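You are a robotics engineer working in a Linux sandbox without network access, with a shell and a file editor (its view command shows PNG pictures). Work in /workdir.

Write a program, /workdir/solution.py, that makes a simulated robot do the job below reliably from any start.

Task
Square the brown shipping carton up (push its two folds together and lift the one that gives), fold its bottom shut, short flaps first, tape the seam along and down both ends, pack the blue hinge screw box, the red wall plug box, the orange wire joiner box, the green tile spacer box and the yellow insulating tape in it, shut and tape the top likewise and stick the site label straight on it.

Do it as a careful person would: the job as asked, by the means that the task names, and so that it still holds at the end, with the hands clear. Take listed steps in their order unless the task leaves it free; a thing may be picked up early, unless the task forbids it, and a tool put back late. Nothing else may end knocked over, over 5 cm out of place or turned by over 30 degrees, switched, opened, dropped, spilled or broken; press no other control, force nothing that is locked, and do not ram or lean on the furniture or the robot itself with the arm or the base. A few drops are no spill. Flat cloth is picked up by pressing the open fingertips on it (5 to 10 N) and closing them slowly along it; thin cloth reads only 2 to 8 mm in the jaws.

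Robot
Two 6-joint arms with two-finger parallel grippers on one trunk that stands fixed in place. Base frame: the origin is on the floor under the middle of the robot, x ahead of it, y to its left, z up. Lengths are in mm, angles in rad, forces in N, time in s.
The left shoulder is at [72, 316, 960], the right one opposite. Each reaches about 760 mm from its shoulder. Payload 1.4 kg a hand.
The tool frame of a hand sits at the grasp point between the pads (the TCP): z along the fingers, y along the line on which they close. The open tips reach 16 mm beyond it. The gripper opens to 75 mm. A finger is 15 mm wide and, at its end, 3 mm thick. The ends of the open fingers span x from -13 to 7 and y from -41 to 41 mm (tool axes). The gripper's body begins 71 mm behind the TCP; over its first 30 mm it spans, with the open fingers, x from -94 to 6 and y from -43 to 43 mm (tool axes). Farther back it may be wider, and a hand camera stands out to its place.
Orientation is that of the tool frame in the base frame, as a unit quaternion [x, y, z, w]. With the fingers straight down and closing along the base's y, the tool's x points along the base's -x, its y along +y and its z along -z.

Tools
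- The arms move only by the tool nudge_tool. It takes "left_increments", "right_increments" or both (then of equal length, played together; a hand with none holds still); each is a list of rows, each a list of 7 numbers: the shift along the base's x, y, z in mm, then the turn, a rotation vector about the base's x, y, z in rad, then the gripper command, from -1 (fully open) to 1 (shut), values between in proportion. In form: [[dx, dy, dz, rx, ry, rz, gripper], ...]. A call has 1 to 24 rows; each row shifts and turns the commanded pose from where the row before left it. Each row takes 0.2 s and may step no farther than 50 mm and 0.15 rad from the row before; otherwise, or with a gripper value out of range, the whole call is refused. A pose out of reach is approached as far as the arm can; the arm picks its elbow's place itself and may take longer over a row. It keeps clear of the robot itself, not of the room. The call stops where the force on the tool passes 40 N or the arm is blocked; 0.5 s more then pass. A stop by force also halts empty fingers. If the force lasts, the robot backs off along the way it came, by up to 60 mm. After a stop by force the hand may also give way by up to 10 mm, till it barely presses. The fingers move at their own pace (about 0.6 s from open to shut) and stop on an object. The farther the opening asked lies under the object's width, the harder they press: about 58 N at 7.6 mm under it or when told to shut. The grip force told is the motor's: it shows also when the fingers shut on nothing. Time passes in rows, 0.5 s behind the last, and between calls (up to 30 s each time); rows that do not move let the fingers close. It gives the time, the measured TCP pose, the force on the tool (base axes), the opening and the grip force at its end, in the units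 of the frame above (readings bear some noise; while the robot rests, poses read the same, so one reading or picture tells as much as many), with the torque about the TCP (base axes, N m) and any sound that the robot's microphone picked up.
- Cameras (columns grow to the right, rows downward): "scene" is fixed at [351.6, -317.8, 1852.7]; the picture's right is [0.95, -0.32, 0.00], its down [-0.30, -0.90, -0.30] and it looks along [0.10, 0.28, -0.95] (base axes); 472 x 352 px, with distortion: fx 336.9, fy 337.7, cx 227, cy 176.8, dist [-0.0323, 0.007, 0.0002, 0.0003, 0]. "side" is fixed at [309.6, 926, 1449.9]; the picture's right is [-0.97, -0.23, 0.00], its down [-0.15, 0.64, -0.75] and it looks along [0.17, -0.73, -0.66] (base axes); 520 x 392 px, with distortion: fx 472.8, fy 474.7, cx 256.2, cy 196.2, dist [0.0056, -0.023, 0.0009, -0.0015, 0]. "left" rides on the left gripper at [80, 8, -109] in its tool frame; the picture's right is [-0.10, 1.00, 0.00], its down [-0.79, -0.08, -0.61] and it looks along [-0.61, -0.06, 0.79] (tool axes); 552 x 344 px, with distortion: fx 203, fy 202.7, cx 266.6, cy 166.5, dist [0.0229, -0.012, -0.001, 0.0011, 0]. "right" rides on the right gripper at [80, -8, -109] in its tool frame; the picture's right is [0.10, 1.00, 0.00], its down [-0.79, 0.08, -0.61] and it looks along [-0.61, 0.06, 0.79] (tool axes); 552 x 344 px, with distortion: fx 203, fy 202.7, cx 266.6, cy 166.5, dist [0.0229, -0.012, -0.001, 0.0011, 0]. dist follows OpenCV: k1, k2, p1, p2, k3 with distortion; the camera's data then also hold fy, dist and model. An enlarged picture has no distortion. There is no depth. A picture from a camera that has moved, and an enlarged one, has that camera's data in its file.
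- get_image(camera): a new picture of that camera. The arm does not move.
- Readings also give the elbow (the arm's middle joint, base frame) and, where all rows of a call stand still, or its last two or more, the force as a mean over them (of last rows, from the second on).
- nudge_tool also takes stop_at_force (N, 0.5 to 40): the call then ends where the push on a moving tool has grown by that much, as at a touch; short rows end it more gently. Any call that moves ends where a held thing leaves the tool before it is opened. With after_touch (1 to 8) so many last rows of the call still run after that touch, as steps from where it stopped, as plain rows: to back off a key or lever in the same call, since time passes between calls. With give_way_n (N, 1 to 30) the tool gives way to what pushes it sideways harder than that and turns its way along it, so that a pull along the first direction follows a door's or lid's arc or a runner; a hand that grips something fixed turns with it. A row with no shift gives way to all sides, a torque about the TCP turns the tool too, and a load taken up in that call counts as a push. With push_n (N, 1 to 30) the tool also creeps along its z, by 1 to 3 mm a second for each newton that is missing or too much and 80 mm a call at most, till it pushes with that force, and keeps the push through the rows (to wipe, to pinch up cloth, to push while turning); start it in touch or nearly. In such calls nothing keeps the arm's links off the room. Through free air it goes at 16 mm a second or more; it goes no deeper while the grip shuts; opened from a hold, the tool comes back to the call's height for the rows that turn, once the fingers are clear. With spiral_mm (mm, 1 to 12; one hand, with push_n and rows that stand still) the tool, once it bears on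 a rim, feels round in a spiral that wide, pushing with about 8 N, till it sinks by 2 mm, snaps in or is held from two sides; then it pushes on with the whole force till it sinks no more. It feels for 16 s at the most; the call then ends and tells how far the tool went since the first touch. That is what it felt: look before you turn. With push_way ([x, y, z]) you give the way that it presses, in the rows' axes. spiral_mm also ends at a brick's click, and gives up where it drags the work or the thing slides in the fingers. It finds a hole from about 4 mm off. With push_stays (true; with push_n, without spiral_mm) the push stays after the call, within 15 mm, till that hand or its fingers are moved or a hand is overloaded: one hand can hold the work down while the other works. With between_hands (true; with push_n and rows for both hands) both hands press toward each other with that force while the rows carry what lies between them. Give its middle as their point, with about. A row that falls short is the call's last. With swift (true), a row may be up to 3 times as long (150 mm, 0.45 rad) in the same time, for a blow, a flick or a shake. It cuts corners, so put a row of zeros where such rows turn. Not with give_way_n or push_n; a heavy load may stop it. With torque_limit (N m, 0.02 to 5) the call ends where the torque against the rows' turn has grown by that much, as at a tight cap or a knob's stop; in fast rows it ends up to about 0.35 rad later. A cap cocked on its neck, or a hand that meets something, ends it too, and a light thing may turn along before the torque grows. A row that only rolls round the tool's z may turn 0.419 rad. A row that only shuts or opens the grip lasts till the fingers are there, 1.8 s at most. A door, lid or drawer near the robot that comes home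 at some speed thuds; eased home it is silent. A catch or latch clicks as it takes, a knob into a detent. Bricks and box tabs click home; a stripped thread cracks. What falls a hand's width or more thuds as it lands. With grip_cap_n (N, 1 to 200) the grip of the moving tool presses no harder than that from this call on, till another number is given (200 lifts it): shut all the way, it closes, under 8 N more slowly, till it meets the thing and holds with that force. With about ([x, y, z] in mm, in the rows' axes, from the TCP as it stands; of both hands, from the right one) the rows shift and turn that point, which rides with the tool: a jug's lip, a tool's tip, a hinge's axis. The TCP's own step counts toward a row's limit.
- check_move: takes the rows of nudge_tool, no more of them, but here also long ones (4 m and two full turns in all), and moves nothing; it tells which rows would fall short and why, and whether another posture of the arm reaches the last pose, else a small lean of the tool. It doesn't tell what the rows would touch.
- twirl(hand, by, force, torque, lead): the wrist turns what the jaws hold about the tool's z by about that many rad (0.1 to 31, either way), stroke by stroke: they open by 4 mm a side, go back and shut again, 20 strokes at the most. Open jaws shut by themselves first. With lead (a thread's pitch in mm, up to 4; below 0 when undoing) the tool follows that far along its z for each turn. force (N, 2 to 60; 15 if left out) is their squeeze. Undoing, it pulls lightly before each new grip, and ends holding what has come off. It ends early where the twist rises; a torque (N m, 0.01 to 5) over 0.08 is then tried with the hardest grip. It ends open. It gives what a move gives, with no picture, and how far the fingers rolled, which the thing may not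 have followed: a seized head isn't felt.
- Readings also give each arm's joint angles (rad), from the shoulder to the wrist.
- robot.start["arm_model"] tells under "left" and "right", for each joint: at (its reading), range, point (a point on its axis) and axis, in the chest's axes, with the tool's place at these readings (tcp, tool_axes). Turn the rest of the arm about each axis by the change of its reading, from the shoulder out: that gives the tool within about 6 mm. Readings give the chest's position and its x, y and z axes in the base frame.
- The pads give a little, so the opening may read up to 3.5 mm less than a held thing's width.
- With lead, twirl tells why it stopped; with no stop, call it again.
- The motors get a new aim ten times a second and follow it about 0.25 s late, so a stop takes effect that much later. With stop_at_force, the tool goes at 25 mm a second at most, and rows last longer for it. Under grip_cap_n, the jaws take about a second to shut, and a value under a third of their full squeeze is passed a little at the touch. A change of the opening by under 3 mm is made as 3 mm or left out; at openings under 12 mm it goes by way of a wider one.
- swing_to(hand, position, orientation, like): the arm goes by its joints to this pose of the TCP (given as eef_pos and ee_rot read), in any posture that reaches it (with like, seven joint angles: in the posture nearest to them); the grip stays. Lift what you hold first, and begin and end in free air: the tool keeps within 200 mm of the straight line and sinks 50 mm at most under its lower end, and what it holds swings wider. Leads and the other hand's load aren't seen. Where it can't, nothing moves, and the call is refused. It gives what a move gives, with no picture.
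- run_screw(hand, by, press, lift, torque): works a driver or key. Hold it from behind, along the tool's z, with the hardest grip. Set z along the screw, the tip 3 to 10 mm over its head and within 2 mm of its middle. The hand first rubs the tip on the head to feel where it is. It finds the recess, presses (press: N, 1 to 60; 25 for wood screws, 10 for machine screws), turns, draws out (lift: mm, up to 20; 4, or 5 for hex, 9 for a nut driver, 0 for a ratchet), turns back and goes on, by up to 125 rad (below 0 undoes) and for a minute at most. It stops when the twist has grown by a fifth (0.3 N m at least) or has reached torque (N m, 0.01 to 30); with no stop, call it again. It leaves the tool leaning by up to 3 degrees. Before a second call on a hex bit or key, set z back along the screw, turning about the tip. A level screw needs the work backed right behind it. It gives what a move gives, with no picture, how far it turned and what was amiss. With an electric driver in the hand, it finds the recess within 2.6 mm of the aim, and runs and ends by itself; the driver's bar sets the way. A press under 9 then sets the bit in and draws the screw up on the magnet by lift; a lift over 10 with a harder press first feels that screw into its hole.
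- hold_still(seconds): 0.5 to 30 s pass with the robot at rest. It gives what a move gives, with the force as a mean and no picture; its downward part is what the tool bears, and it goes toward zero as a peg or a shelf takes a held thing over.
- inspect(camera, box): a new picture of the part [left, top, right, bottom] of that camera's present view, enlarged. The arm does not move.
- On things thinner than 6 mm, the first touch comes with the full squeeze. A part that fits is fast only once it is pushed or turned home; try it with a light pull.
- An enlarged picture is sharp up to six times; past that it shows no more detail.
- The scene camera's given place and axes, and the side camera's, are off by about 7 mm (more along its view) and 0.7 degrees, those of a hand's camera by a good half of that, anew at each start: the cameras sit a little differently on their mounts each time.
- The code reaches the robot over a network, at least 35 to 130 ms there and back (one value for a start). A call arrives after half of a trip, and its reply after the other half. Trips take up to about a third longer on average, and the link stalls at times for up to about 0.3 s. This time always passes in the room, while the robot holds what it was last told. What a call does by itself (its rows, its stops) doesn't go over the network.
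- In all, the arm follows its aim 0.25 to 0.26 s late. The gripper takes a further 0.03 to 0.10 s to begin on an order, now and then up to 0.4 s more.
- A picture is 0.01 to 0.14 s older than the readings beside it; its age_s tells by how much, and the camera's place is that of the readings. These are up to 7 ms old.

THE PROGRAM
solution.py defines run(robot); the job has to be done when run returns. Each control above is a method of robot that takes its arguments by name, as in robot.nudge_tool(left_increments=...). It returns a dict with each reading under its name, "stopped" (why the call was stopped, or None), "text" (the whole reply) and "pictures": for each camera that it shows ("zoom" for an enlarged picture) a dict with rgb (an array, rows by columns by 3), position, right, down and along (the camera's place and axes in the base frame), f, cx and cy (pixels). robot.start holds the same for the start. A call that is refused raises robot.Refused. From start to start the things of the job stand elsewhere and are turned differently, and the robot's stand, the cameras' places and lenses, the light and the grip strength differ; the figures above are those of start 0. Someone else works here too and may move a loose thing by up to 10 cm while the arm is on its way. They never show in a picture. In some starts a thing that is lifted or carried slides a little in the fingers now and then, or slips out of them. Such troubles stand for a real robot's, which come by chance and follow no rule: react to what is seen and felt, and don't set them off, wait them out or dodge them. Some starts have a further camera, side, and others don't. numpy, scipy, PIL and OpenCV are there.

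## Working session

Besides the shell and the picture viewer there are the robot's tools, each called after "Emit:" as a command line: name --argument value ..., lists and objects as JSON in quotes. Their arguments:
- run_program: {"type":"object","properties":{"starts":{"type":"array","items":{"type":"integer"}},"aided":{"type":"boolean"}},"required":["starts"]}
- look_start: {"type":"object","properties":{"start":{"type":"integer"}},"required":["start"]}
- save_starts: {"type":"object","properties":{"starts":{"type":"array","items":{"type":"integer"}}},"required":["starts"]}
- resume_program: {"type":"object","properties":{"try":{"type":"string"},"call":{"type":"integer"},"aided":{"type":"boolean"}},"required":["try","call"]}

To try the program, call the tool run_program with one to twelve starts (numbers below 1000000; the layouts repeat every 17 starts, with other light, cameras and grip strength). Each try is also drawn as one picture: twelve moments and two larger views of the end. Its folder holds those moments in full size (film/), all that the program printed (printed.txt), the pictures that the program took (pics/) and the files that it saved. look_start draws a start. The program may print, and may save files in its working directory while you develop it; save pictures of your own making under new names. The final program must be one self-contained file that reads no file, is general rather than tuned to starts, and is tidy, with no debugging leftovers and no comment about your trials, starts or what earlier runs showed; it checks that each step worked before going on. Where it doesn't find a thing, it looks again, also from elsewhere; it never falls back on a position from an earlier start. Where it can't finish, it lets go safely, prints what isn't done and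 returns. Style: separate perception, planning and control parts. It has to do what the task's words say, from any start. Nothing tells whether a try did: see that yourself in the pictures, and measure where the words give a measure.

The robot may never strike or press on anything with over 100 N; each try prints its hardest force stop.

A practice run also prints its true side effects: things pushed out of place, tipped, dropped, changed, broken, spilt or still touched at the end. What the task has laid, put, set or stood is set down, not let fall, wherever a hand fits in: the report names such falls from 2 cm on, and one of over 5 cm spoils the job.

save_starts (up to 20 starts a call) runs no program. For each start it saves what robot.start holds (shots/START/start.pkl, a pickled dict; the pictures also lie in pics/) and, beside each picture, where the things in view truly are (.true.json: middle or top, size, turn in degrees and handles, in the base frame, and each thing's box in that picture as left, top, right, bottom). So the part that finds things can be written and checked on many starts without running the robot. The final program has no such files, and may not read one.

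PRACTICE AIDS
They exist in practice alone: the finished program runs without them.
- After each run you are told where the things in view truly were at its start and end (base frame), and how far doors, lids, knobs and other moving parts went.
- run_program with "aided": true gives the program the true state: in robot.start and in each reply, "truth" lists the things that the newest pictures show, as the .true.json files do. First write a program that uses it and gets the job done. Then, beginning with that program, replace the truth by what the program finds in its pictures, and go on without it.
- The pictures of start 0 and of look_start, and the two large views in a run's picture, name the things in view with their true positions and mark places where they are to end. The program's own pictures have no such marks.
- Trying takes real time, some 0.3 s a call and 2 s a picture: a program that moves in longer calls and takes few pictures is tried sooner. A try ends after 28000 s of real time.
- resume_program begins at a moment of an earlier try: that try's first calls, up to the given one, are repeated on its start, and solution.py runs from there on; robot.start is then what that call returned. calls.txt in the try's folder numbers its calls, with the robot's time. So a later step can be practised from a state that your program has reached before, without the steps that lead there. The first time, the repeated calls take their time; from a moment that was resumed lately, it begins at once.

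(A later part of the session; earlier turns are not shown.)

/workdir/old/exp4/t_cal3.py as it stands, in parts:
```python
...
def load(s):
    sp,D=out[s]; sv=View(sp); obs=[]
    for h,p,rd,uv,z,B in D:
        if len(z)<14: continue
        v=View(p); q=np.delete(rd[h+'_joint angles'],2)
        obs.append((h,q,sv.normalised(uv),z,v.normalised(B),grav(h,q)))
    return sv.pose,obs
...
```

```bash
cd /workdir && grep -n "GUN" src/k_poses.py | head -40; sed -n '/^GUN_GRIP/,/^def palm/p' src/k_poses.py | head -120; ./lg 073_6 0 0 | tail -40
```

```text
170:GUN_GRIP = vec(-29, 0, -3)  # where on its handle the gun is taken
171:GUN_REST = Pose((470, -400, 1110), heading(2))
176:    return gun * Pose(GUN_GRIP, heading(90))
190:        return min(20, others.clearance(placed(hand_balls(44), gun_grip(place))), others.clearance(placed(GUN_BALLS, place)))
198:    return [gun * Pose(GUN_GRIP + (ahead, 5, up), heading(pitch)) for ahead, up, pitch in steps]
204:    point = home.turned(rot(home.R[:, 1], angle), home * GUN_TOE) * pivot + height * Z
GUN_GRIP = vec(-29, 0, -3)  # where on its handle the gun is taken
GUN_REST = Pose((470, -400, 1110), heading(2))
LABEL_GRIP = -40.0


def gun_grip(gun):
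    return gun * Pose(GUN_GRIP, heading(90))


def opening_for_gun(room, gun):
    """As wide as the things beside the gun's handle allow."""
    others = Obstacles(room.boxes(without=('gun',)))
    return next((width for width in (44, 40, 36) if others.clearance(placed(hand_balls(width), gun_grip(gun))) > 8), 32)


def gun_place(room, gun):
    """Where to put the gun back: where it lay, or a little aside where that leaves the hand more room."""
    others = Obstacles(room.boxes(without=('gun',)))

    def ease(place):
        return min(20, others.clearance(placed(hand_balls(44), gun_grip(place))), others.clearance(placed(GUN_BALLS, place)))

    return max((gun * Pose(aside * Y) for aside in range(-18, 19, 3)), key=lambda place: ease(place) - norm(place.p - gun.p) / 4)


def hoisting_gun(gun):
    """The right hand's way that lifts the lightly held handle, so that the gun swings down to hang from it."""
    steps = ((3, 34, 90), (10, 94, 85), (16, 164, 75), (25, 224, 65), (50, 294, 55), (90, 304, 30), (130, 314, 2))
    return [gun * Pose(GUN_GRIP + (ahead, 5, up), heading(pitch)) for ahead, up, pitch in steps]


def lowering_gun(home, held, angle, height=0.0, borne=1.8):
    """The right hand's pose that has the gun standing on its toe at an angle; less and less, as it swings back."""
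    pivot = (held.inv() * vec(-3, 0, 8))[0] * X
    point = home.turned(rot(home.R[:, 1], angle), home * GUN_TOE) * pivot + height * Z
    steep = 68 - deg(math.atan2(held.R[0, 0], held.R[2, 0]))
    axes = heading(90 + (steep - 90) * angle / 68, home.yaw)
    return Pose(point - axes @ (held * pivot), axes).pushing(borne * Z, point)


def rolling(K, held, y, z, lean, force=(0, 0, 0), azimuth=0.0, skew=0.0):
    """The right hand's pose that has the gun's roller over the seam at y, z; its handle leans to the right, and back by `skew`."""
    gun = touch(K, (0, y, z), rot(Y, -skew) @ rot(Z, azimuth) @ rot(X, lean) @ rot(Y, 90), force, ROLLER)
    tool = gun * held.inv()
    return Pose(tool.p, tool.R, gun.loads)


def left_end_skew(space, K, held):
    """The skew that leaves the right arm the most reach and the most room while the gun runs up the left end."""
    def ease(skew):
        joints = [space.arm.joints(rolling(K, held, END + y, TOP + z, 3, azimuth=5, skew=skew)) for y, z in ((35, -46), (12, -16))]
        return min(min(space.clearance(q), 100 * joint_margin(q)) for q in joints)

    return max(range(-9, 18, 2), key=ease)


def label_place(K):
    return K * level_pose(-41, 0, TOP, 90)


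def on_label_end(label, x, z, azimuth, pitch=18.0, back=0.0):
    """The right hand's pinch on the label's free end."""
    return touch(label, (x, 0, z), heading(pitch, azimuth, 90), tip=vec(-3, 0, 16 + back))


def label_approach(space, feeder, place):
    """The pitch and the azimuth of the right hand that leave it room and reach at the feeder and at the carton."""
    def ease(way):
        pitch, azimuth = way
        poses = [on_label_end(feeder, LABEL_GRIP, z, azimuth, pitch, back) for z, back in ((0, 35), (0, 0), (110, 0))]
        poses += [on_label_end(place, x, z, azimuth, pitch) for x, z in ((-27, 90), (-40, 9), (-120, 40))]
        return min(space.ease(pose, 12) for pose in poses) - (pitch - 18) / 5 - abs(azimuth) / 20

    return max(itertools.product((18, 22, 26, 30, 35, 45), range(-40, 51, 10)), key=ease)


def on_label(label, x, y, z, press=0.0):
    return touch(label, (x, y, z), heading(50, -140), -press * Z)


# ======================================================================================
# PLANNING: packing
# ======================================================================================
FLOOR = 2 * CARD - TOP  # height of the carton's floor in its frame
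SPARE = 8               # by how much the fingers open to let go
HOVER = 70              # from how far the hand takes its last look at a thing
# The boxes lie two by two on the floor; the roll lies on either pair. Each spot is x, y and the height of what is under it.
SPOTS = dict(zip(GOODS, ([(46, -70, 0)], [(-30, -68, 0)], [(46, 34, 0)], [(-29, 35, 0)], [(8, 15, 36), (8, -40, 40), (8, -60, 40)])))

# grip: the tool in the thing's frame; pick: the tool's pose; places: where the thing may go
Taking = collections.namedtuple('Taking', 'ease grip pick places')


def slots(goods):
    """The poses, in the carton's frame, that a thing may be packed in."""
    return [level_pose(x, y, FLOOR + under + goods.size[2] / 2, 90) for x, y, under in SPOTS[goods]]


def goods_balls(goods):
    length, width, height = goods.size
    if goods.round:
        return np.column_stack([ring((0, 0, 0), (length - height) / 2)[::3], np.full(11, height / 2)])
    ends = corners(vec(length, width, height) - 8)
    return np.vstack([beads(a, b, 4, 15) for a, b in zip(ends[:4], ends[4:])])


def grips(goods):
    """Ways to hold a thing across its width, from above, each with how awkward it is."""
    height = goods.size[2]
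    for tilt, along in itertools.product((-3, 0, 5, 10, 15, 20, 25, 30, 40, 50), (0,) if goods.round else (-26, -13, 0, 13, 26)):
        rise = max(height / 2 - 3 - tilt / 10, 20 - height / 2 + 6 * sin(abs(tilt)))
        yield abs(tilt) / 15 + abs(along) / 20, Pose((along, 0, rise), heading(90 - tilt, 180))


def setting_down(space, goods, grip, places):
    """The easiest tool pose that sets a thing down at one of the places, if need be tipped on its lower edge; its ease and the place."""
    poses = [((place * Pose(R=rot(X, lean))).moved(goods.size[1] / 2 * sin(abs(lean)) * Z) * grip, lean, place)
             for place in places for lean in (0, -6, 6, -12, 12, -18, 18)]
    return max(((pose, space.ease(pose, 7) - abs(lean) / 12, place) for pose, lean, place in poses), key=lambda way: way[1])

#74 grip_gun:5 R(342 -355 757) e(1 0 4) F(-2 0 1) w43.9
#76 grip_gun:8 R(342 -355 755) e(0 -1 2) F(0 0 1) w22.0
#78 after_step:10 R(508 -357 984) e(-37 -4 -13) F(-2 0 -2) w22.0
#80 after_step:10 R(542 -355 994) e(-3 -3 -4) F(-1 0 -2) w22.0
#82 after_step:11 R(542 -354 994) e(-3 -2 -3) F(-1 0 -3) w22.0
#86 after_step:13 R(543 -354 1053) e(-1 -2 -4) F(0 0 -2) w22.0
#90 after_step:16 R(547 -353 994) e(1 -1 -3) F(0 0 -2) w22.0
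#92 after_step:17 R(548 -353 994) e(1 -1 -3) F(1 0 -2) w22.0
#94 after_step:18 R(355 -363 794) e(12 -9 35) F(-2 0 -1) w22.0
#96 after_step:18 R(348 -359 762) e(4 -5 3) F(-1 -2 0) w22.0
#99 after_step:22 R(346 -357 763) e(3 -2 3) F(0 0 1) w43.9
#101 after_step:22 R(341 -356 848) e(-2 -1 -1) F(-2 0 0) w43.9
#103 sight_gun:2 R(343 -355 850) e(-1 0 1) F(1 -2 0) w74.9
#105 sight_gun:10 R(340 -355 876) e(-2 0 0) F(-1 0 -2) w74.9
RESULT dz 3 H1 cap 20: tip z 755 | x 21 zc 7.2 pitch -23 | x 21 zc 7.3 pitch -24 | end tip z 762 F (-1 -2 0) tilt 1 | off home (5 -8 0) 0.1
#108 sight_gun:10 R(346 -363 880) e(-1 0 4) F(-2 1 0) w74.9
#111 grip_gun:2 R(346 -362 879) e(-1 0 3) F(0 0 -1) w43.9
#113 grip_gun:3 R(347 -364 797) e(1 -1 3) F(0 0 2) w43.9
#115 grip_gun:4 R(345 -364 793) e(0 -1 2) F(0 0 1) w43.9
#117 grip_gun:4 R(346 -364 793) e(0 -2 2) F(-1 0 0) w43.9
#119 grip_gun:5 R(347 -363 756) e(1 -1 3) F(0 0 2) w43.9
#121 grip_gun:8 R(346 -363 755) e(0 -1 2) F(1 1 1) w22.0
#123 after_step:10 R(389 -358 1024) e(-101 -2 -63) F(3 0 -2) w22.0
#125 after_step:10 R(483 -358 1044) e(-7 -1 -43) F(0 -1 -3) w22.0
#127 after_step:11 R(483 -357 1043) e(-8 -1 -45) F(-1 0 -4) w22.0
#131 after_step:13 R(492 -360 1149) e(2 -4 1) F(2 -1 -4) w22.0
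#135 after_step:16 R(554 -355 1011) e(-1 -3 6) F(0 0 -1) w22.0
#137 after_step:17 R(554 -355 1011) e(-1 -3 7) F(1 1 -1) w22.0
#139 after_step:18 R(347 -355 786) e(1 0 36) F(-2 0 0) w22.0
#141 after_step:18 R(350 -357 754) e(4 -2 4) F(-1 -1 3) w22.0
#144 after_step:22 R(348 -356 752) e(2 -1 1) F(0 0 1) w43.9
#146 after_step:22 R(345 -355 837) e(-1 0 -3) F(0 0 -2) w43.9 heard: thud
#148 sight_gun:2 R(344 -355 838) e(-2 0 -2) F(0 0 0) w74.9
#150 sight_gun:10 R(339 -355 873) e(-3 0 -3) F(0 0 0) w74.9
#153 sight_gun:5 R(95 -505 1011) e(-1 0 -1) F(0 -1 -1) w74.9
   !! TROUBLE at sight_gun:7 the tape gun is not to be found
#162 recover:3 L(82 509 1013) e(1 -1 -1) F(0 1 1) w74.9 R(95 -505 1011) e(0 0 0) F(0 2 0) w74.9
#164 recover:9 L(284 518 1069) e(-2 0 1) F(0 0 0) w74.9
#166 recover:9 R(295 -508 1066) e(1 1 2) F(-1 1 -1) w74.9
GAVE UP the tape gun is not to be found
```

```bash
cd /workdir && cat ov lg sheet.py | head -80; ls runs | tail -20; ls runs/073_6 runs/073_6/* | head -60
```

```text
#!/usr/bin/env python3
"""ov run: troubles, repeated steps and notes of each start"""
import sys,glob,re,os
for d in sorted(glob.glob('/workdir/runs/%s*'%sys.argv[1]),key=lambda s:int(s.split('start')[1])):
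    L=open(d+'/log.txt').read().split('\n'); out=[]; step=None; last=''; n=0
    for i,l in enumerate(L):
        m=re.match(r'== (\d+) .*resume at (\d+)',l); c=re.match(r'#(\d+) (\S+)',l)
        if c: n=c.group(1); last=c.group(2)
        if m:
            if m.group(1)==step: out.append('%s: again @%s'%(step,m.group(2)))
            step=m.group(1)
        elif 'seen wrongly' in l: out.append('%s: #%s %s'%(step,n,L[i-1].strip().split(' fits')[0].replace('-0 ','0 ')))
        elif 'TROUBLE' in l: out.append('%s: #%s %s'%(step,n,l.split('TROUBLE at')[1].strip()))
        elif 'step failed' in l and 'TROUBLE' not in L[i-1]: out.append('%s: #%s %s'%(step,n,l.strip()[3:]))
        elif l.startswith(('GAVE','== end','Traceback')): out.append(l)
        elif c:
            x=re.sub(r'.*w\d+\.\d( \| [LS]\([^)]*\) y\S+ s\S+ \([^)]*\)( tilt\d+)?)?','',l).strip()
            x=re.sub(r'heard: (rip|snap|, )+$','',x)
            if x and x!=l: out.append('%s: #%s %s %s'%(step,n,last,x[:110]))
    print('##',os.path.basename(d)); 
    for o in out[:int(sys.argv[2]) if len(sys.argv)>2 else 14]: print('  ',o)
#!/usr/bin/env python3
"""lg [run|-] [first step] [last step] [regex]: the log of a run"""
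import sys,glob,re,os
a=sys.argv[1:]+[None]*4
runs=sorted(glob.glob('/workdir/runs/*'),key=lambda s:(int(os.path.basename(s).split('_')[0]),s))
if a[0] in(None,'-'): a[0]=os.path.basename(runs[-1]).split('_')[0]
n,_,st=a[0].partition('_')
for r in runs:
    b=os.path.basename(r)
    if int(b.split('_')[0])!=int(n) or (st and b.split('start')[1]!=st): continue
    print('#####',b); step=-1; lo=int(a[1] or -1); hi=int(a[2] or (a[1] if a[1] else 99))
    for l in open(r+'/log.txt'):
        m=re.match(r'== (\d+)',l)
        if m: step=int(m.group(1))
        if lo<=step<=hi and re.search(a[3] or '',l): print(l.rstrip().replace('-0 ','0 ').replace('-0)','0)'))
#!/usr/bin/env python3
# usage: sheet.py [run|-] [pattern] [cols] [width] -> v/a.png, contact sheet of the snaps of a run
import sys,glob,cv2,numpy as np,os,re
a=sys.argv[1:]+[None]*4
runs=sorted(glob.glob('/workdir/runs/*'),key=lambda s:int(os.path.basename(s).split('_')[0]))
n,_,st=(a[0] or '-').partition('_')
run=runs[-1] if n=='-' else [r for r in runs if int(os.path.basename(r).split('_')[0])==int(n) and (not st or r.split('start')[1]==st)][0]
fs=[f for f in sorted(glob.glob(run+'/s[0-9]*.png')) if re.search(a[1] or '.',os.path.basename(f))]
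cols=int(a[2] or 3); W=int(a[3] or 520); H=W*3//4
ims=[]
for f in fs:
    im=cv2.imread(f); k=min(W/im.shape[1],H/im.shape[0]); im=cv2.resize(im,None,fx=k,fy=k,interpolation=cv2.INTER_CUBIC if k>1 else cv2.INTER_AREA)
    g=min(2.0,230/np.percentile(im,99.5)); im=(255*np.clip(im*g/255,0,1)**0.8).astype(np.uint8)
    o=np.zeros((H,W,3),np.uint8); o[:im.shape[0],:im.shape[1]]=im[:H,:W]
    cv2.putText(o,os.path.basename(f)[1:-4],(4,14),0,0.5,(0,255,255),1); ims.append(o)
while len(ims)%cols: ims.append(ims[0]*0)
cv2.imwrite('/workdir/v/a.png',np.vstack([np.hstack(ims[i:i+cols]) for i in range(0,len(ims),cols)]))
print(run,len(fs))
067_start0
068_start0
069_start1
069_start2
069_start3
069_start4
069_start5
069_start6
070_start2
071_start2
072_start10
072_start3
072_start4
072_start5
072_start7
072_start9
073_start1
073_start3
073_start6
073_start9ls: cannot access 'runs/073_6': No such file or directory
ls: cannot access 'runs/073_6/*': No such file or directory
```

```bash
cd /workdir && cat src/z_dev.py
```

```text
# ---- development layer (never part of the final program) ----
import glob, io, os, pickle, sys, time, traceback
np.set_printoptions(precision=0, suppress=True, linewidth=220)
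_LOG = open('log.txt', 'w')
SLOW = RENUMBER = None; TRIES = 4
LAST_STEP, SNAP, SNAP_CAMS, ASSIST, FORCE = 99, None, ('side',), set(), set()
def log(*a):
    print(*a, file=_LOG); _LOG.flush()
def fmt(v, k=0): return '(' + ' '.join('%.*f' % (k, x) for x in v) + ')'
def cfmt(c): return 'none' if c is None else '%s%s y%.1f s%.0f %s' % ('L' if c.lying else 'S', fmt(c[:2]), c.yaw, c.shear, fmt(c.upper))
def where():
    fr = sys._getframe(2)
    while fr.f_back and (fr.f_code.co_name in ('go', 'go_on', 'shift', 'settle', 'travel', 'roll', 'stand_back', 'dab', 'move', 'play', 'grip', 'picture', 'chart', 'look', 'see', 'call', '_roll', 'within_reach', '<listcomp>', '<dictcomp>') or fr.f_code.co_name.startswith('_')):
        last = fr.f_code.co_name; fr = fr.f_back
    return '%s:%d' % (fr.f_code.co_name, fr.f_lineno - fr.f_code.co_firstlineno)
def true_carton(T, top):
    f = T.get('carton')
    if not f: return None
    walls = sorted((t for k, t in T.items() if k.endswith(' wall')), key=lambda t: -t['n'])
    now = 2 if not walls else walls[0]['now'] if 'back' not in walls[0]['name'] else 180 - walls[0]['now']
    shear, yaw, lying = (90 - now if top else now - 90), wrap(f['yaw'] + 90, 180), f['tilt'] < 45 or f['tilt'] > 135
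    if lying: d = vec(0, -2 * INNER_W * sin(shear) if top else 0, 0)
    else: d = vec(INNER_W * cos(shear) + CARD / 2, INNER_W * sin(shear), 0) * (-1 if top else 1)
    p = f['centre'] + rot(Z, yaw) @ d
    names = ('back', 'front', 'left', 'right') if top else ('front', 'back', 'left', 'right')
    upper = tuple(T.get('carton %s %s flap' % (n, 'top' if top else 'bottom'), {}).get('now', 0) for n in names)
    return Carton(p[0], p[1], yaw, lying, FLAT if shear < -85 else shear, upper, FOLDED if top else UP)

class Spy:
    def __init__(self, robot):
        self._r = robot; self.start = robot.start; self.Refused = robot.Refused
        self.n = self.moved_at = 0; self.truth = {}; self.w = None; self.shown = ''; self.hist = []; self.busy = False
        self._take(robot.start)
    def _take(self, r):
        for t in r.get('truth', []): self.truth[t['name'].replace('brown shipping ', '')] = dict(t, n=self.n)
    def top(self):
        T = self.truth
        return bool(self.w and self.w.room.carton and self.w.room.carton.lower == FOLDED)
    def carton(self, top=None): return true_carton(self.truth, self.top() if top is None else top)
    def __getattr__(self, name):
        f = getattr(self._r, name)
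        def call(**kw):
            r = f(**kw); self.n += 1; self._take(r); at = where()
            if name == 'check_move':
                if 'fall short' in r['text']: log('#%d %s w0.0 CHECK %s' % (self.n, at, r['text'][:150].replace('\n', ' ')))
                return r
            self.hist.append((self.n, name, at, kw, {k: v for k, v in r.items() if k != 'pictures'}))
            if name in ('nudge_tool', 'hold_still'):
                self.moved_at = self.n; A = self.w.arms; s = ''
                extra = [l for l in r['text'].split('\n') if not l.startswith(('left_', 'right_', 'chest', 'time_s')) and 'joints allow' not in l and 'stops so far' not in l]
                for h in HANDS:
                    if h + '_increments' in kw:
                        P = A.model[h].tool(np.delete(np.array(r[h + '_joint angles'], float), 2))
                        s += ' %s%s e%s F%s w%.1f' % (h[0].upper(), fmt(P * TIP), fmt(P * TIP - A.goal[h] * TIP), fmt(r[h + '_wrist_force']), r[h + '_grip_width'])
                c = self.carton(); t = self.truth.get('carton')
                c = c and cfmt(c) + (' tilt%d' % t['tilt'] if t['tilt'] not in (0, 90, 180) else '')
                log('#%d %s%s%s' % (self.n, at, s, ' | ' + c if c and c != self.shown else ''), *extra); self.shown = c
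            return r
        return call
    def snap(self, name, cam='side', at=None, size=520):
        if cam not in self.start['pictures'] and cam not in self.cams: cam = 'scene'
        if cam in HANDS: p = self.get_image(camera=cam)['pictures'][cam]; v = View(p, self.w.eyes.place(cam))
        else:
            at = vec(*self.w.room.carton[:2], 850) if at is None else at
            p = self.inspect(camera=cam, box=View(self.cams[cam]).window(corners((size * .6,) * 3) + at))['pictures']['zoom']
            v = View(p, self.w.eyes.scene if cam == 'scene' else None)
        cv2.imwrite('s%04d_%s_%s.png' % (self.n, name.replace(':', '-'), cam), p['rgb'][..., ::-1])
        return v

def _dump(obj, name):
    class P(pickle.Pickler):
        def persistent_id(self, o):
            if o is SPY: return 'robot'
            if isinstance(o, type) and globals().get(o.__name__) is o: return o.__name__
    import copyreg
    def enc(o):
        if o is SPY: return ('@robot',)
        if isinstance(o, tuple) and hasattr(o, '_fields'): return ('@nt', type(o).__name__, [enc(x) for x in o])
        if isinstance(o, tuple): return ('@t', [enc(x) for x in o])
        if isinstance(o, list): return [enc(x) for x in o]
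        if isinstance(o, dict): return ('@d', [(enc(k), enc(v)) for k, v in o.items()])
        if globals().get(type(o).__name__) is type(o):
            if id(o) in memo: return ('@ref', id(o))
            memo[id(o)] = o
            return ('@o', type(o).__name__, id(o), {k: enc(v) for k, v in o.__dict__.items()})
        return o
    memo = {}
    pickle.dump(enc(obj), open(name, 'wb'))
def _load(name, robot=None):
    memo = {}
    def dec(o):
        if isinstance(o, list): return [dec(x) for x in o]
        if not isinstance(o, tuple): return o
        if o[0] == '@robot': return robot
        if o[0] == '@nt': return globals()[o[1]](*dec(o[2]))
        if o[0] == '@t': return tuple(dec(o[1]))
        if o[0] == '@d': return {dec(k): dec(v) for k, v in o[1]}
        if o[0] == '@ref': return memo[o[1]]
        x = memo[o[2]] = object.__new__(globals()[o[1]]); x.__dict__.update({k: dec(v) for k, v in o[3].items()}); return x
    return dec(pickle.load(open(name, 'rb')))
def _key(r): return '%.1f_%d' % (r['time_s'], round(1000 * sum(abs(x) for h in HANDS for x in r[h + '_joint angles'])))

_picture = Eyes.picture
def _pic(self, camera, points=None):
    v = _picture(self, camera, points)
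    _dump(dict(view=v, truth=SPY.truth, balls=self.hidden(), tools={h: self.body.read(h) for h in HANDS}, room=SPY.w.room, guesses=SPY.w.guesses,
               widths={h: self.body.width(h) for h in HANDS}), 'p%04d_%s_%s.pkl' % (SPY.n, where().split(':')[0], camera))
    return v
Eyes.picture = _pic
FITS = []; _fit = fit_carton
def fit_carton(*a, **k):
    r = _fit(*a, **k); FITS.append(r[1]); return r
_carton = Eyes.carton
def _see_carton(self, guesses, *a, **k):
    try: c = _carton(self, guesses, *a, **k)
    except Trouble:
        if 'carton' not in ASSIST: raise
        c = None
    t = SPY.carton(c.lower == FOLDED if c else guesses[0].lower == FOLDED)
    log('   SEEN', cfmt(c), ' TRUE', cfmt(t), 'fits', fmt(FITS[:4], 2), len(FITS), '%.2f' % max(FITS)); FITS.clear()
    if t and min(t.upper) > 85: t = t.but(upper=FOLDED)
    if t and c and (norm(np.subtract(c[:2], t[:2])) > 8 or abs(c.yaw - t.yaw) > 2.5 or abs(c.shear - t.shear) > 4 or np.abs(np.subtract(c.upper, t.upper))[:2 if min(t.upper[:2]) > 35 else 4].max() > 10 or c.lying != t.lying):
        log('   !! carton seen wrongly'); c = None if 'carton' in ASSIST else c
    return c or t
Eyes.carton = _see_carton
_move = Arms.move
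def _moved(self, goals, **k):
    at = where(); legs = [goals]
    if SLOW and re.search(SLOW, at) and sys._getframe(2).f_code.co_name != 'travel':
        G = {h: g if isinstance(g, list) else [g] for h, g in goals.items()}
        legs = [{h: g[min(i, len(g) - 1)] for h, g in G.items()} for i in range(max(map(len, G.values())))]
    for leg in legs:
        try: _move(self, leg, **k)
        finally:
            if SNAP and re.search(SNAP, at):
                for cam in SNAP_CAMS: SPY.snap(at, cam)
Arms.move = _moved
_require = require
def require(c, why):
    if not c: log('   !! TROUBLE at', where(), why)
    _require(c, why)
def report_things(w):
    T = SPY.truth; s = []
    for g, p in w.room.goods.items():
        t = T.get(g.name)
        if t: s.append('%s %s %.0f' % (g.name[:3], fmt(p.p - t['centre']), wrap(p.yaw - t['yaw'], 180)))
    t = T.get('red tape gun')
    if t and w.room.gun: s.append('gun %s %.1f' % (fmt((w.room.gun * vec(90, 17, 0)) - t['centre']), wrap(w.room.gun.yaw - t['yaw'])))
    t = T.get('site label')
    if t and w.room.feeder: s.append('label %s %.1f' % (fmt(w.room.feeder.p - t['centre']), wrap(w.room.feeder.yaw - t['yaw'] - 90)))
    log('   THINGS', ', '.join(s), '| carton', cfmt(w.room.carton), 'TRUE', cfmt(SPY.carton()), '| board', w.room.board and fmt(w.room.board.p))
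def after_step(w, i):
    if i == 0: report_things(w)
def before_all(w): pass
def _traced(i, step):
    def act(w):
        _dump((i, SPY.moved_at, w, SPY.truth, SPY.cams), 'ck_%s.pkl' % _key(w.arms.reply))
        log('== %d %s (resume at %d, t=%.0f)' % (i, step.name, SPY.moved_at, w.arms.reply['time_s']))
        try: step.act(w)
        except Trouble as e: log('   !! step failed:', e); SPY.snap('fail', 'side'); raise
        after_step(w, i)
    return step._replace(act=act)
def run(robot):
    global SPY
    SPY = Spy(robot); first = 0; t0 = time.process_time()
    found = sorted(glob.glob('/workdir/runs/*/ck_%s.pkl' % _key(robot.start)), key=os.path.getmtime) if robot.start['time_s'] > 0.5 else []
    if found:
        first, SPY.n, w, T, SPY.cams = _load(found[0], SPY); SPY.truth = dict(T, **SPY.truth); SPY.moved_at = SPY.n; log('resumed from', found[0])
    else:
        w = Work(SPY); SPY.cams = {k: v for k, v in robot.start['pictures'].items() if k not in HANDS}
    SPY.w = w; i = first; w.room.__dict__.setdefault('packed', {}); w.__dict__.setdefault('attempt', 0); w.__dict__.setdefault('untaped', ('right', 'left'))
    if RENUMBER and found: first = i = RENUMBER
    try:
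        before_all(w)
        for i, step in enumerate(STEPS):
            if first <= i <= LAST_STEP:
                if i in FORCE or (found and i == first): FORCE.discard(i); once = [False]; step = step._replace(done=lambda w, d=step.done, once=once: once.pop() if once else d(w))
                w.carry_out(_traced(i, step), TRIES)
        w.stand_back(); _dump((min(LAST_STEP, i) + 1, SPY.moved_at, w, SPY.truth, SPY.cams), 'ck_%s.pkl' % _key(w.arms.reply))
        log('== end (resume at %d)' % SPY.moved_at); print('reached the end, cpu %.0f' % (time.process_time() - t0))
    except Trouble as e:
        log('GAVE UP', e); print('gave up at', i, STEPS[i].name, e)
    except Exception:
        log(traceback.format_exc()); print(traceback.format_exc().splitlines()[-1])
    pickle.dump(SPY.hist, open('hist.pkl', 'wb'))
```

```bash
cd /workdir && ls runs/073_start6 | head -50; ./sheet.py 073_6 . 3 480; for s in 1 3 9; do ./lg 073_$s 0 0 'RESULT|after_step:18|blocked|after_step:1[67]' | tail -22; done
```

```text
calls.txt
ck_0.0_12516.pkl
film
film.png
hist.pkl
log.txt
p0007_survey_scene.pkl
p0008_survey_scene.pkl
p0009_survey_scene.pkl
p0010_survey_scene.pkl
p0011_survey_scene.pkl
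p0012_survey_scene.pkl
p0013_survey_scene.pkl
p0016_look_round_left.pkl
p0019_look_round_left.pkl
p0022_look_round_left.pkl
p0025_look_round_left.pkl
p0028_look_round_left.pkl
p0031_look_round_left.pkl
p0036_look_round_left.pkl
p0041_look_round_right.pkl
p0044_look_round_right.pkl
p0047_look_round_right.pkl
p0050_look_round_right.pkl
p0053_look_round_right.pkl
p0056_look_round_right.pkl
p0061_look_round_right.pkl
p0066_sight_gun_right.pkl
p0083_held_gun_right.pkl
p0084_held_gun_right.pkl
p0087_held_gun_right.pkl
p0088_held_gun_right.pkl
p0106_sight_gun_right.pkl
p0109_sight_gun_right.pkl
p0128_held_gun_right.pkl
p0129_held_gun_right.pkl
p0132_held_gun_right.pkl
p0133_held_gun_right.pkl
p0151_sight_gun_right.pkl
p0154_survey_scene.pkl
p0155_survey_scene.pkl
p0156_survey_scene.pkl
p0157_survey_scene.pkl
p0158_survey_scene.pkl
p0159_survey_scene.pkl
p0160_survey_scene.pkl
pics
printed.txt
s0097_down_scene.png
s0142_down_scene.png
/workdir/runs/073_start6 2
##### 073_start1
#88 after_step:16 R(577 -340 994) e(-1 -1 -2) F(0 0 0) w21.8
#90 after_step:17 R(577 -340 994) e(0 -1 -2) F(0 0 -1) w21.9
#92 after_step:18 R(387 -352 795) e(12 -5 34) F(-2 -1 -2) w22.0
#94 after_step:18 R(380 -351 762) e(4 -4 1) F(-4 0 2) w22.0
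RESULT dz 3 H1 cap 20: tip z 755 | x 19 zc 9.4 pitch -27 | x 19 zc 9.4 pitch -27 | end tip z 762 F (-4 0 2) tilt 1 | off home (4 -7 0) -0.6
#131 after_step:16 R(576 -341 999) e(-2 -2 -1) F(2 0 -2) w21.8
#133 after_step:17 R(576 -342 999) e(-1 -3 -1) F(0 0 -1) w21.9
#135 after_step:18 R(385 -355 796) e(12 -8 36) F(2 -2 -2) w22.0
#137 after_step:18 R(377 -354 764) e(4 -8 4) F(-3 0 3) w22.0
RESULT dz 3 H0 cap 20: tip z 753 | x 24 zc 7.4 pitch -22 | x 24 zc 7.4 pitch -21 | end tip z 764 F (-3 0 3) tilt 1 | off home (4 -10 0) -0.7
#176 after_step:16 R(577 -342 999) e(-2 -3 -1) F(0 0 1) w21.8
#178 after_step:17 R(577 -341 998) e(-2 -2 -1) F(0 -1 -1) w21.9
#180 after_step:18 R(387 -354 793) e(13 -7 35) F(-1 0 0) w22.0
#182 after_step:18 R(381 -353 765) e(7 -6 7) F(-3 -1 6) w22.0
RESULT dz 7 H1 cap 20: tip z 759 | x 23 zc 6.0 pitch -27 | x 23 zc 5.9 pitch -28 | end tip z 765 F (-3 -1 6) tilt 0 | off home (8 -7 0) -0.5
#219 after_step:16 R(570 -342 991) e(-1 -3 -1) F(0 -1 0) w21.8
#221 after_step:17 R(570 -342 991) e(-1 -3 -2) F(0 -1 -2) w21.9
#223 after_step:18 R(558 -393 933) e(183 -47 166) F(2 0 2) w29.9 stopped in row 24 (right hand): the arm was blocked; the commanded pose is now the measured one
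##### 073_start3
#94 after_step:16 R(617 -391 996) e(-2 1 -2) F(1 -1 -1) w21.8
#96 after_step:17 R(617 -391 996) e(-2 0 -3) F(0 0 -3) w21.8
#98 after_step:18 R(601 -427 967) e(183 -2 206) F(-1 0 -1) w22.4 stopped in row 24 (right hand): the arm was blocked; the commanded pose is now the measured one
##### 073_start9
#92 after_step:16 R(615 -357 992) e(-2 1 -3) F(1 0 -1) w21.7
#94 after_step:17 R(615 -357 992) e(-2 1 -3) F(0 0 -1) w22.0
#96 after_step:18 R(430 -338 796) e(12 -8 35) F(-2 0 0) w22.0
#98 after_step:18 R(422 -334 762) e(4 -5 1) F(-3 0 0) w22.0
RESULT dz 3 H1 cap 20: tip z 754 | x 18 zc 9.3 pitch -27 | x 18 zc 9.7 pitch -27 | end tip z 762 F (-3 0 0) tilt 2 | off home (4 -2 0) 0.1
#135 after_step:16 R(618 -358 993) e(-3 1 -3) F(0 1 -2) w21.7
#137 after_step:17 R(618 -358 993) e(-3 1 -3) F(0 1 -1) w22.0
#139 after_step:18 R(433 -337 794) e(14 -7 36) F(-1 0 -1) w22.0
#141 after_step:18 R(424 -333 761) e(5 -4 3) F(-2 0 0) w22.0
RESULT dz 3 H0 cap 20: tip z 755 | x 20 zc 5.6 pitch -26 | x 20 zc 5.7 pitch -26 | end tip z 761 F (-2 0 0) tilt 1 | off home (7 -3 0) 0.6
#184 after_step:16 R(617 -358 995) e(-3 0 -3) F(0 0 0) w21.7
#186 after_step:17 R(616 -358 993) e(-4 0 -4) F(0 0 -1) w22.0
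#188 after_step:18 R(430 -336 792) e(12 -6 34) F(-2 0 0) w22.0
#190 after_step:18 R(423 -332 760) e(5 -2 2) F(-2 -1 2) w22.0
RESULT dz 7 H1 cap 20: tip z 758 | x 21 zc 5.8 pitch -28 | x 21 zc 5.8 pitch -28 | end tip z 760 F (-2 -1 2) tilt 1 | off home (4 -3 0) 0.4
#231 after_step:16 R(606 -356 1002) e(-2 0 0) F(0 0 -1) w21.7
#233 after_step:17 R(606 -356 1002) e(-2 1 0) F(0 0 -1) w22.0
#235 after_step:18 R(447 -337 813) e(39 -9 45) F(-3 1 -3) w22.0 stopped in row 24 (right hand): the arm was blocked; the commanded pose is now the measured one
```

View /workdir/v/a.png

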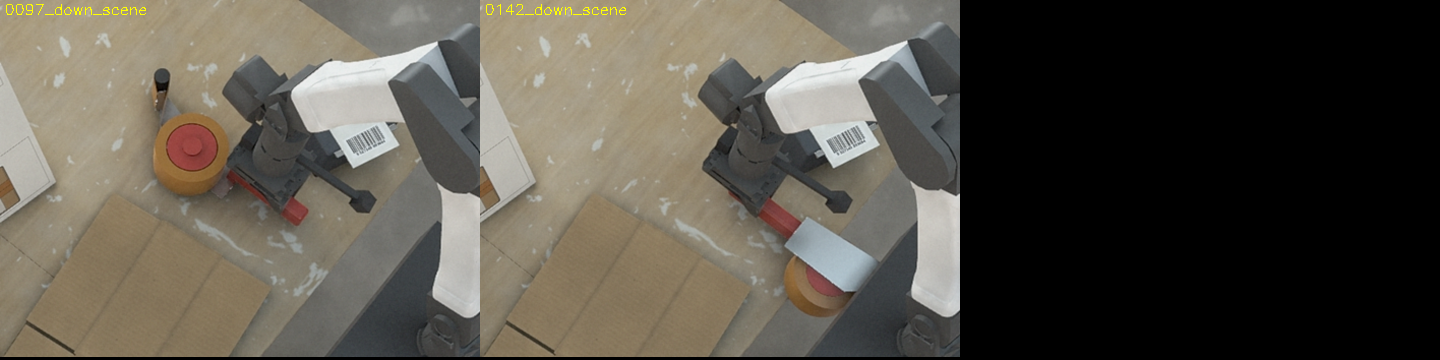

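```bash
cd /workdir && ls runs/073_start3/*.png runs/073_start3/film runs/073_start1/*.png runs/073_start9/*.png; python3 - <<'E'
import pickle,numpy as np
np.set_printoptions(precision=2,suppress=True,linewidth=200)
for s in (3,):
    H=pickle.load(open('runs/073_start%d/hist.pkl'%s,'rb'))
    for n,name,at,kw,r in H:
        if 92<=n<=102 and name=='nudge_tool':
            print(n,at,{k:(v if 'incr' not in k else len(v)) for k,v in kw.items()}, r['time_s'], r['right_eef_pos'], r['right_joint angles'], r['right_grip_width'], r['right_grip_force'], r['right_torque'])
            if n==98: print(r['text'][:900]); print(np.array(kw['right_increments'])[::4])
E
python3 - <<'E'
import cv2,glob,numpy as np
fs=sorted(glob.glob('/workdir/runs/073_start3/film/*'))[-2:]+glob.glob('/workdir/runs/073_start3/s*.png')+sorted(glob.glob('/workdir/runs/073_start1/s*fail*.png'))
print(fs)
ims=[cv2.resize(cv2.imread(f),(640,480)) for f in fs[:4]]
while len(ims)<4: ims.append(ims[0]*0)
cv2.imwrite('/workdir/v/a.png',np.vstack([np.hstack(ims[:2]),np.hstack(ims[2:])]))
E
```

```text
runs/073_start1/film.png
runs/073_start1/s0095_down_scene.png
runs/073_start1/s0138_down_scene.png
runs/073_start1/s0183_down_scene.png
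runs/073_start3/film.png
runs/073_start9/film.png
runs/073_start9/s0099_down_scene.png
runs/073_start9/s0142_down_scene.png
runs/073_start9/s0191_down_scene.png

runs/073_start3/film:
00_0s.png
01_7s.png
02_14s.png
03_28s.png
04_44s.png
05_57s.png
06_64s.png
07_83s.png
08_94s.png
09_112s.png
10_120s.png
11_128s.png
94 after_step:16 {'right_increments': 10} 111.8 [603.7, -390.3, 992.1] [-0.305, 0.436, 0.0, 2.07, -0.929, 1.091, 0.024] 21.8 49.9 [-0.2, 0.09, -0.01]
96 after_step:17 {'right_increments': 3, 'grip_cap_n': 20} 113.1 [603.6, -390.6, 991.9] [-0.307, 0.438, 0.0, 2.07, -0.932, 1.086, 0.024] 21.8 21.0 [-0.11, 0.08, -0.02]
98 after_step:18 {'right_increments': 24} 119.7 [590.8, -424.0, 973.3] [-0.25, 0.415, 0.0, 1.618, 0.175, 1.365, -0.569] 22.4 15.3 [-0.22, -0.05, 0.06]
time_s: 119.7
left_eef_pos: [86.9, 502.3, 1029.4]
left_ee_rot: [-0.661, 0.749, 0.028, 0.036]
left_wrist_force: [0.0, -0.3, -0.1]
left_torque: [-0.03, -0.01, -0.01]
left_grip_width: 75.0
left_grip_force: 0.0
left_joint angles: [-1.443, -0.155, 0.0, 1.759, 1.447, 1.567, 0.002]
left_elbow: [57.0, 278.9, 1221.2]
right_eef_pos: [590.8, -424.0, 973.3]
right_ee_rot: [-0.188, 0.869, -0.094, 0.448]
right_wrist_force: [-0.7, 0.2, -0.7]
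right_torque: [-0.22, -0.05, 0.06]
right_grip_width: 22.4
right_grip_force: 15.3
right_joint angles: [-0.25, 0.415, 0.0, 1.618, 0.175, 1.365, -0.569]
right_elbow: [182.1, -331.1, 1202.1]
right joints allow a turn about the tool's z of: [2.618, -1.396]
chest position: [0.0, -0.1, 960.0]
chest axes: [[1.0, -0.0002, 0.0], [0.0002, 1.0, 0.0], [0.0, 0.0, 1.0]]
stops so far: 1
stopped in row 24 (right hand): the arm was blocked; the commanded pose is now the measured one
[[ -9.11  -1.5   -6.41  -0.     0.06  -0.     1.  ]
 [-10.85  -2.03  -5.53  -0.01   0.06  -0.     1.  ]
 [ -9.95  -1.82  -7.06  -0.01   0.06  -0.     1.  ]
 [ -8.85  -1.57  -8.45  -0.01   0.06  -0.     1.  ]
 [ -6.14  -1.   -10.62  -0.01   0.06  -0.     1.  ]
 [ -4.58  -0.7  -11.38  -0.01   0.06  -0.     1.  ]]
100 recover:3 {'left_increments': 1, 'right_increments': 1} 120.6 [590.7, -423.9, 973.4] [-0.248, 0.414, 0.0, 1.616, 0.176, 1.367, -0.569] 22.3 19.8 [-0.38, -0.29, 0.05]
102 recover:5 {'left_increments': 1, 'right_increments': 1} 121.8 [578.8, -417.0, 957.0] [-0.244, 0.421, 0.0, 1.621, 0.241, 1.36, -0.546] 37.2 0.0 [-0.04, 0.0, 0.05]
['/workdir/runs/073_start3/film/10_120s.png', '/workdir/runs/073_start3/film/11_128s.png']
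```

View /workdir/v/a.png

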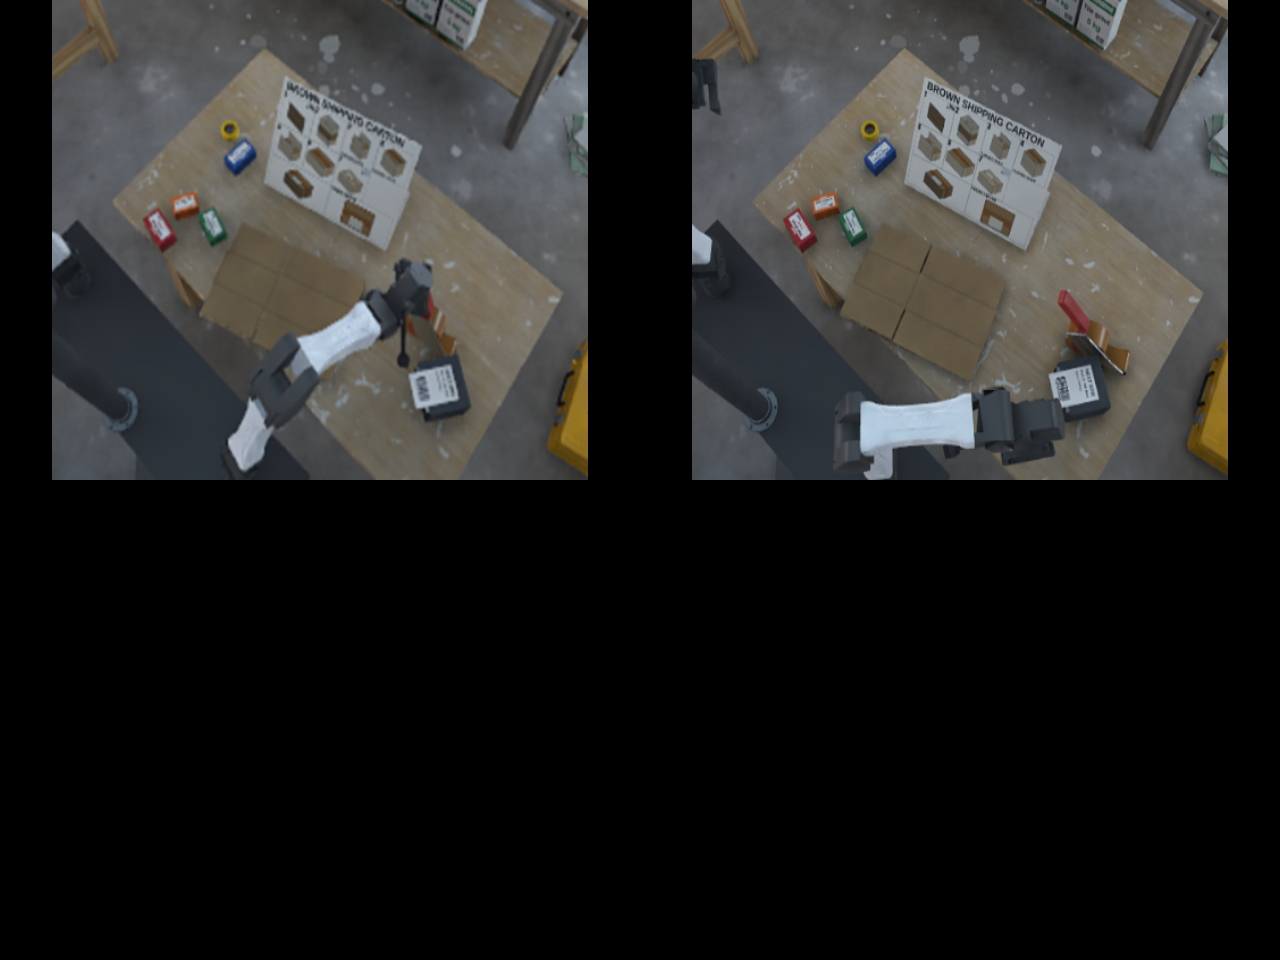

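```bash
cd /workdir && sed -n '/^def find_held_gun/,$p' src/f_edges.py; sed -n '/^class Eyes/,$p' src/h_eyes.py; cat dry.py | head -70; cat exp/t_held.py
```

```text
def find_held_gun(whole, close, tool):
    """The gun in the tool frame, from the hand's own picture and an enlarged one of where the handle meets the plate."""
    start, weights = vec(22, 0, 16, -19, 0), vec(3, 3, 0.5, 0.5, 0.5, 0.5, 3, 3)
    rough, fine = [redness(whole)] * 6, [whole] + [redness(close)] + [redness(whole)] * 2 + [redness(close)] * 2 + [close] * 2

    def held(x):
        return Pose(x[:3], rot(Y, x[3]) @ rot(Z, x[4]))

    def gap_to_edge(view, edge, reach):
        """How far, as a function of x, a model's edge lies from the strongest one near it, or the plate's from its first."""
        ends, zoom = view.project(tool * held(x) * edge), view.K[0, 0] / 200
        normal, reach = unit((ends[1] - ends[0])[::-1] * (1, -1)), round(reach * zoom)
        profile = edge_profiles(view, ends[None], normal[None], reach)[0]
        require(views is fine or profile.max() > 0.4, 'the tape gun is not in the hand')
        if view is close:
            profile[np.argmax(profile > 0.75 * profile.max()) + 6:] = 0
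        found = normal @ ends.mean(0) + np.argmax(profile) / 2 - reach
        return lambda x: (normal @ view.project(tool * held(x) * edge.mean(0)) - found) / zoom

    x = start
    for views, reaches in ((rough, (60, 60, 8, 8, 8, 8)), (rough, (6,) * 6), (fine, (9, 5, 4, 4, 4, 4, 16, 16)), (fine, (4,) * 8)):
        gaps = list(map(gap_to_edge, views, GUN_EDGES, reaches))
        x = least_squares(lambda x: [w * gap(x) for w, gap in zip(weights, gaps)] + list((x - start) / (30, 2, 10, 12, 3)), x, loss='soft_l1').x
    return held(x * (1, 0, 1, 1, 0))
class Eyes:
    """Takes pictures and finds the things in them. `body` tells where the arms are."""

    def __init__(self, robot, body):
        self.robot, self.body = robot, body
        self.lenses = {camera: View(robot.start['pictures'][camera]) for camera in ('scene', *HANDS)}
        self.scene = self.lenses['scene'].pose

    def place(self, camera):
        return self.scene if camera == 'scene' else self.body.read(camera) * self.body.model[camera].mount

    def picture(self, camera, points=None):
        """A camera's whole picture, or the part of it that holds the points, enlarged."""
        pose = self.place(camera)
        if points is None:
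            return View(self.robot.get_image(camera=camera)['pictures'][camera], pose)
        box = self.lenses[camera].seen_from(pose).window(points)
        return View(self.robot.inspect(camera=camera, box=box)['pictures']['zoom'], pose)

    def survey(self):
        """The scene camera's picture, then enlarged parts of it that cover the work."""
        tiles = [corners((340, 430, 0)) + (x, y, TABLE_Z) for x in (350, 650) for y in (400, -400, 0)]
        return [self.picture('scene', points) for points in [None] + tiles]

    def chart(self, camera, centre, reach, z=TABLE_Z):
        """A new chart of the surroundings of a point."""
        around = corners((2 * reach, 2 * reach, 0)) + (*centre[:2], z)
        view = self.picture(camera, around if camera == 'scene' else None)
        return Chart([view], around[0, :2], around[-1, :2], z, step=1.0)

    def hidden(self):
        """Balls round what of the robot may hide a thing from the scene camera."""
        return np.vstack([self.body.balls(hand) for hand in HANDS])

    def carton(self, guesses):
        """The carton in the likeliest of the states that it may be in; it is sought farther afield if none fits well."""
        hidden = self.hidden()

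        def views(cartons, margin):
            points = np.vstack([box.corners() for carton in cartons for box in carton.boxes()])
            return [self.picture('scene', np.vstack([points + margin, points - margin]))]

        close = views(guesses, 25)
        fits = [fit_carton(close, guess, hidden) for guess in guesses]
        carton, score = max(fits, key=lambda fit: fit[1] + 0.1 * (fit is fits[0] and fit[0].lying))
        if score < 1:
            elsewhere = search_carton(views(guesses, 110), guesses, hidden)
            carton, score = max((carton, score), fit_carton(views([elsewhere], 25), elsewhere, hidden, 10), key=lambda fit: fit[1])
        require(score > 0.8, 'the carton is not to be made out')
        return carton

    def held_gun(self):
        tool = self.body.read('right')
        close = self.picture('right', tool * np.array([(20, -20, 0), (20, 45, 0), (95, -20, 0), (95, 45, 0)]))
        return find_held_gun(self.picture('right'), close, tool)
#!/usr/bin/env python3
"""dry.py [layouts] [-v] [-s first last] [-e seed]: kinematic dry run of the whole job with perfect sight"""
import sys,glob,pickle,time,traceback
for f in sorted(glob.glob('/workdir/src/[a-y]_*.py')): exec(compile(open(f).read(),f,'exec'))
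np.set_printoptions(precision=0,suppress=True,linewidth=200)
LAY=pickle.load(open('/workdir/old/lay.pkl','rb')); V='-v' in sys.argv
def opt(k,n): 
    if k not in sys.argv: return None
    i=sys.argv.index(k); v=sys.argv[i+1:i+1+n]; del sys.argv[i:i+1+n]; return v
RANGE=opt('-s',2); SEED=opt('-e',1); EXTRA=opt('-x',1); MODELS=opt('-m',1)
def get(L,word):
    for k,v in L.items():
        if word in k and v is not None and len(v): return np.array(v if np.ndim(v)==1 else v[0],float)
def furnish(room,n):
    L=LAY[n]; c=get(L,'carton'); room.carton=Carton(c[0],c[1],c[2]+90,True,FLAT,UP,UP)
    for g in GOODS: v=get(L,g.name); room.goods[g]=level_pose(v[0],v[1],TABLE_Z+g.size[2]/2,v[2])
    v=get(L,'gun'); v=vec(c[0]+24,c[1]-391,2) if v is None else v; room.gun=level_pose(v[0],v[1],GUN_Z,v[2])*Pose((-90,-17,0))
    v=get(L,'label'); room.feeder=level_pose(v[0],v[1],LABEL_Z,v[2]+90)
    v=get(L,'board'); room.board=level_pose(v[0],v[1],TABLE_Z,v[2])
class Fake:
    def __init__(s):
        s.P={h:ideal_arm(h,PARKED)[2] for h in HANDS}; s.W={h:75 for h in HANDS}; s.t=0; s.n=0; s.start=s.reply(); s.notes=[]
        s.start['pictures']=pickle.load(open('/workdir/shots/8/start.pkl','rb'))['pictures']
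    def reply(s):
        r=dict(stopped=None,text='',time_s=s.t)
        for h in HANDS:
            q=ideal_joints(h,s.P[h]); r[h+'_eef_pos']=s.P[h].p; r[h+'_ee_rot']=Rotation.from_matrix(s.P[h].R).as_quat(); r[h+'_joint angles']=np.insert(q,2,0); r[h+'_grip_width']=s.W[h]
        return r
    def check_move(s,**k): return dict(text='')
    def hold_still(s,seconds): s.t+=seconds; return s.reply()
    def nudge_tool(s,**k):
        s.n+=1
        for h in HANDS:
            for row in k.get(h+'_increments',[]):
                assert norm(row[:3])<=50 and norm(row[3:6])<=0.15,row
                s.P[h]=Pose(s.P[h].p+row[:3],exp_rot(row[3:6])@s.P[h].R); s.W[h]=(1-row[6])*37.5; n=len(k[h+'_increments'])
        s.t+=0.5+0.2*n; return s.reply()
def require(c,why):
    if not c and ('no free' in why or 'no way' in why): raise Trouble(why)
FOUND={}
def find_gun(ch): return Sighting(W.room.gun,0)
def find_goods(ch,g): return Sighting(W.room.goods[g],0)
def find_label(ch): return Sighting(W.room.feeder,0)
Chart=lambda *a,**k:None
STEPS[-1]=STEPS[-1]._replace(done=lambda w:False)
def shows_tape(v,K,cells): return True
def shows_goods(*a): return True
TAPED=set(); ACTED=[False]
Eyes.held_gun=lambda s:Pose((30,0,22),rot(Y,-18))
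Eyes.picture=lambda *a,**k:None
Eyes.chart=lambda *a,**k:None
Eyes.carton=lambda s,g:g[0]
Eyes.survey=lambda s:None
_width=Arms.width
Arms.width=lambda s,h: 22 if h=='right' and getattr(s,'load',{}).get(h) and s.load[h].weight else _width(s,h)
_rec=Work.recover
def rec(s): NOTES.append('RECOVER '+str(sys.exc_info()[1])); _rec(s)
Work.recover=rec
_move=Arms.move
def move(s,goals,**k):
    fr=sys._getframe(1)
    while fr.f_code.co_name in('go','go_on','shift','settle','travel','roll','stand_back','dab'): tr=fr.f_code.co_name; fr=fr.f_back
    where='%s:%d'%(fr.f_code.co_name,fr.f_lineno-fr.f_code.co_firstlineno); before=dict(s.goal); _move(s,goals,**k); out=[]
    G={h:g if isinstance(g,list) else [g] for h,g in goals.items()}; worst=collections.defaultdict(lambda:999)
    inside=[]
    others=Obstacles(W.room.boxes(without=('carton',*inside)+(('gun',) if 'gun' in where else ())+((CUR,) if CUR else ()))+TRUNK); tab=Obstacles([TABLE]); car=Obstacles(W.room.carton.boxes())
    for i in range(max(map(len,G.values()))):
        B={}
        for h in HANDS:
            P=G[h][min(i,len(G[h])-1)] if h in G else s.goal[h]; q=s.model[h].joints(P); B[h]=s.model[h].balls(q,s.outline(h))
exec(open('/workdir/exp/offline.py').read())
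ims=[]
for run in sys.argv[1].split(','):
  P=pics(run,'held_gun')
  for b,a in zip(P[::2],P[1::2]):
    tool=a['tools']['right']
    try: h=find_held_gun(a['view'],b['view'],tool)
    except Trouble as e: print(a['file'],e); continue
    g=tool*h
    t=a['truth'].get('red tape gun')
    print(a['file'][14:31],np.round(h.p,1),'pitch %.1f'%deg(math.atan2(h.R[0,2],h.R[0,0])),'centre err',g*vec(90,17,0)-t['centre'],'roller in tool',h*ROLLER,t['n'],t['yaw'],t['tilt'],'est tilt %.1f'%deg(math.acos(g.R[2,2])))
    for v in (a['view'],b['view']):
        im=cv2.resize(bright(v.rgb),None,fx=1.5,fy=1.5,interpolation=cv2.INTER_CUBIC)
        for e in GUN_EDGES:
            u=(v.project(g*e)+.5)*1.5-.5; cv2.line(im,tuple(u[0].astype(int)),tuple(u[1].astype(int)),(0,255,0),1,cv2.LINE_AA)
        ims.append(cv2.resize(im,(828,516)))
show(grid(ims[2:6],2))
```

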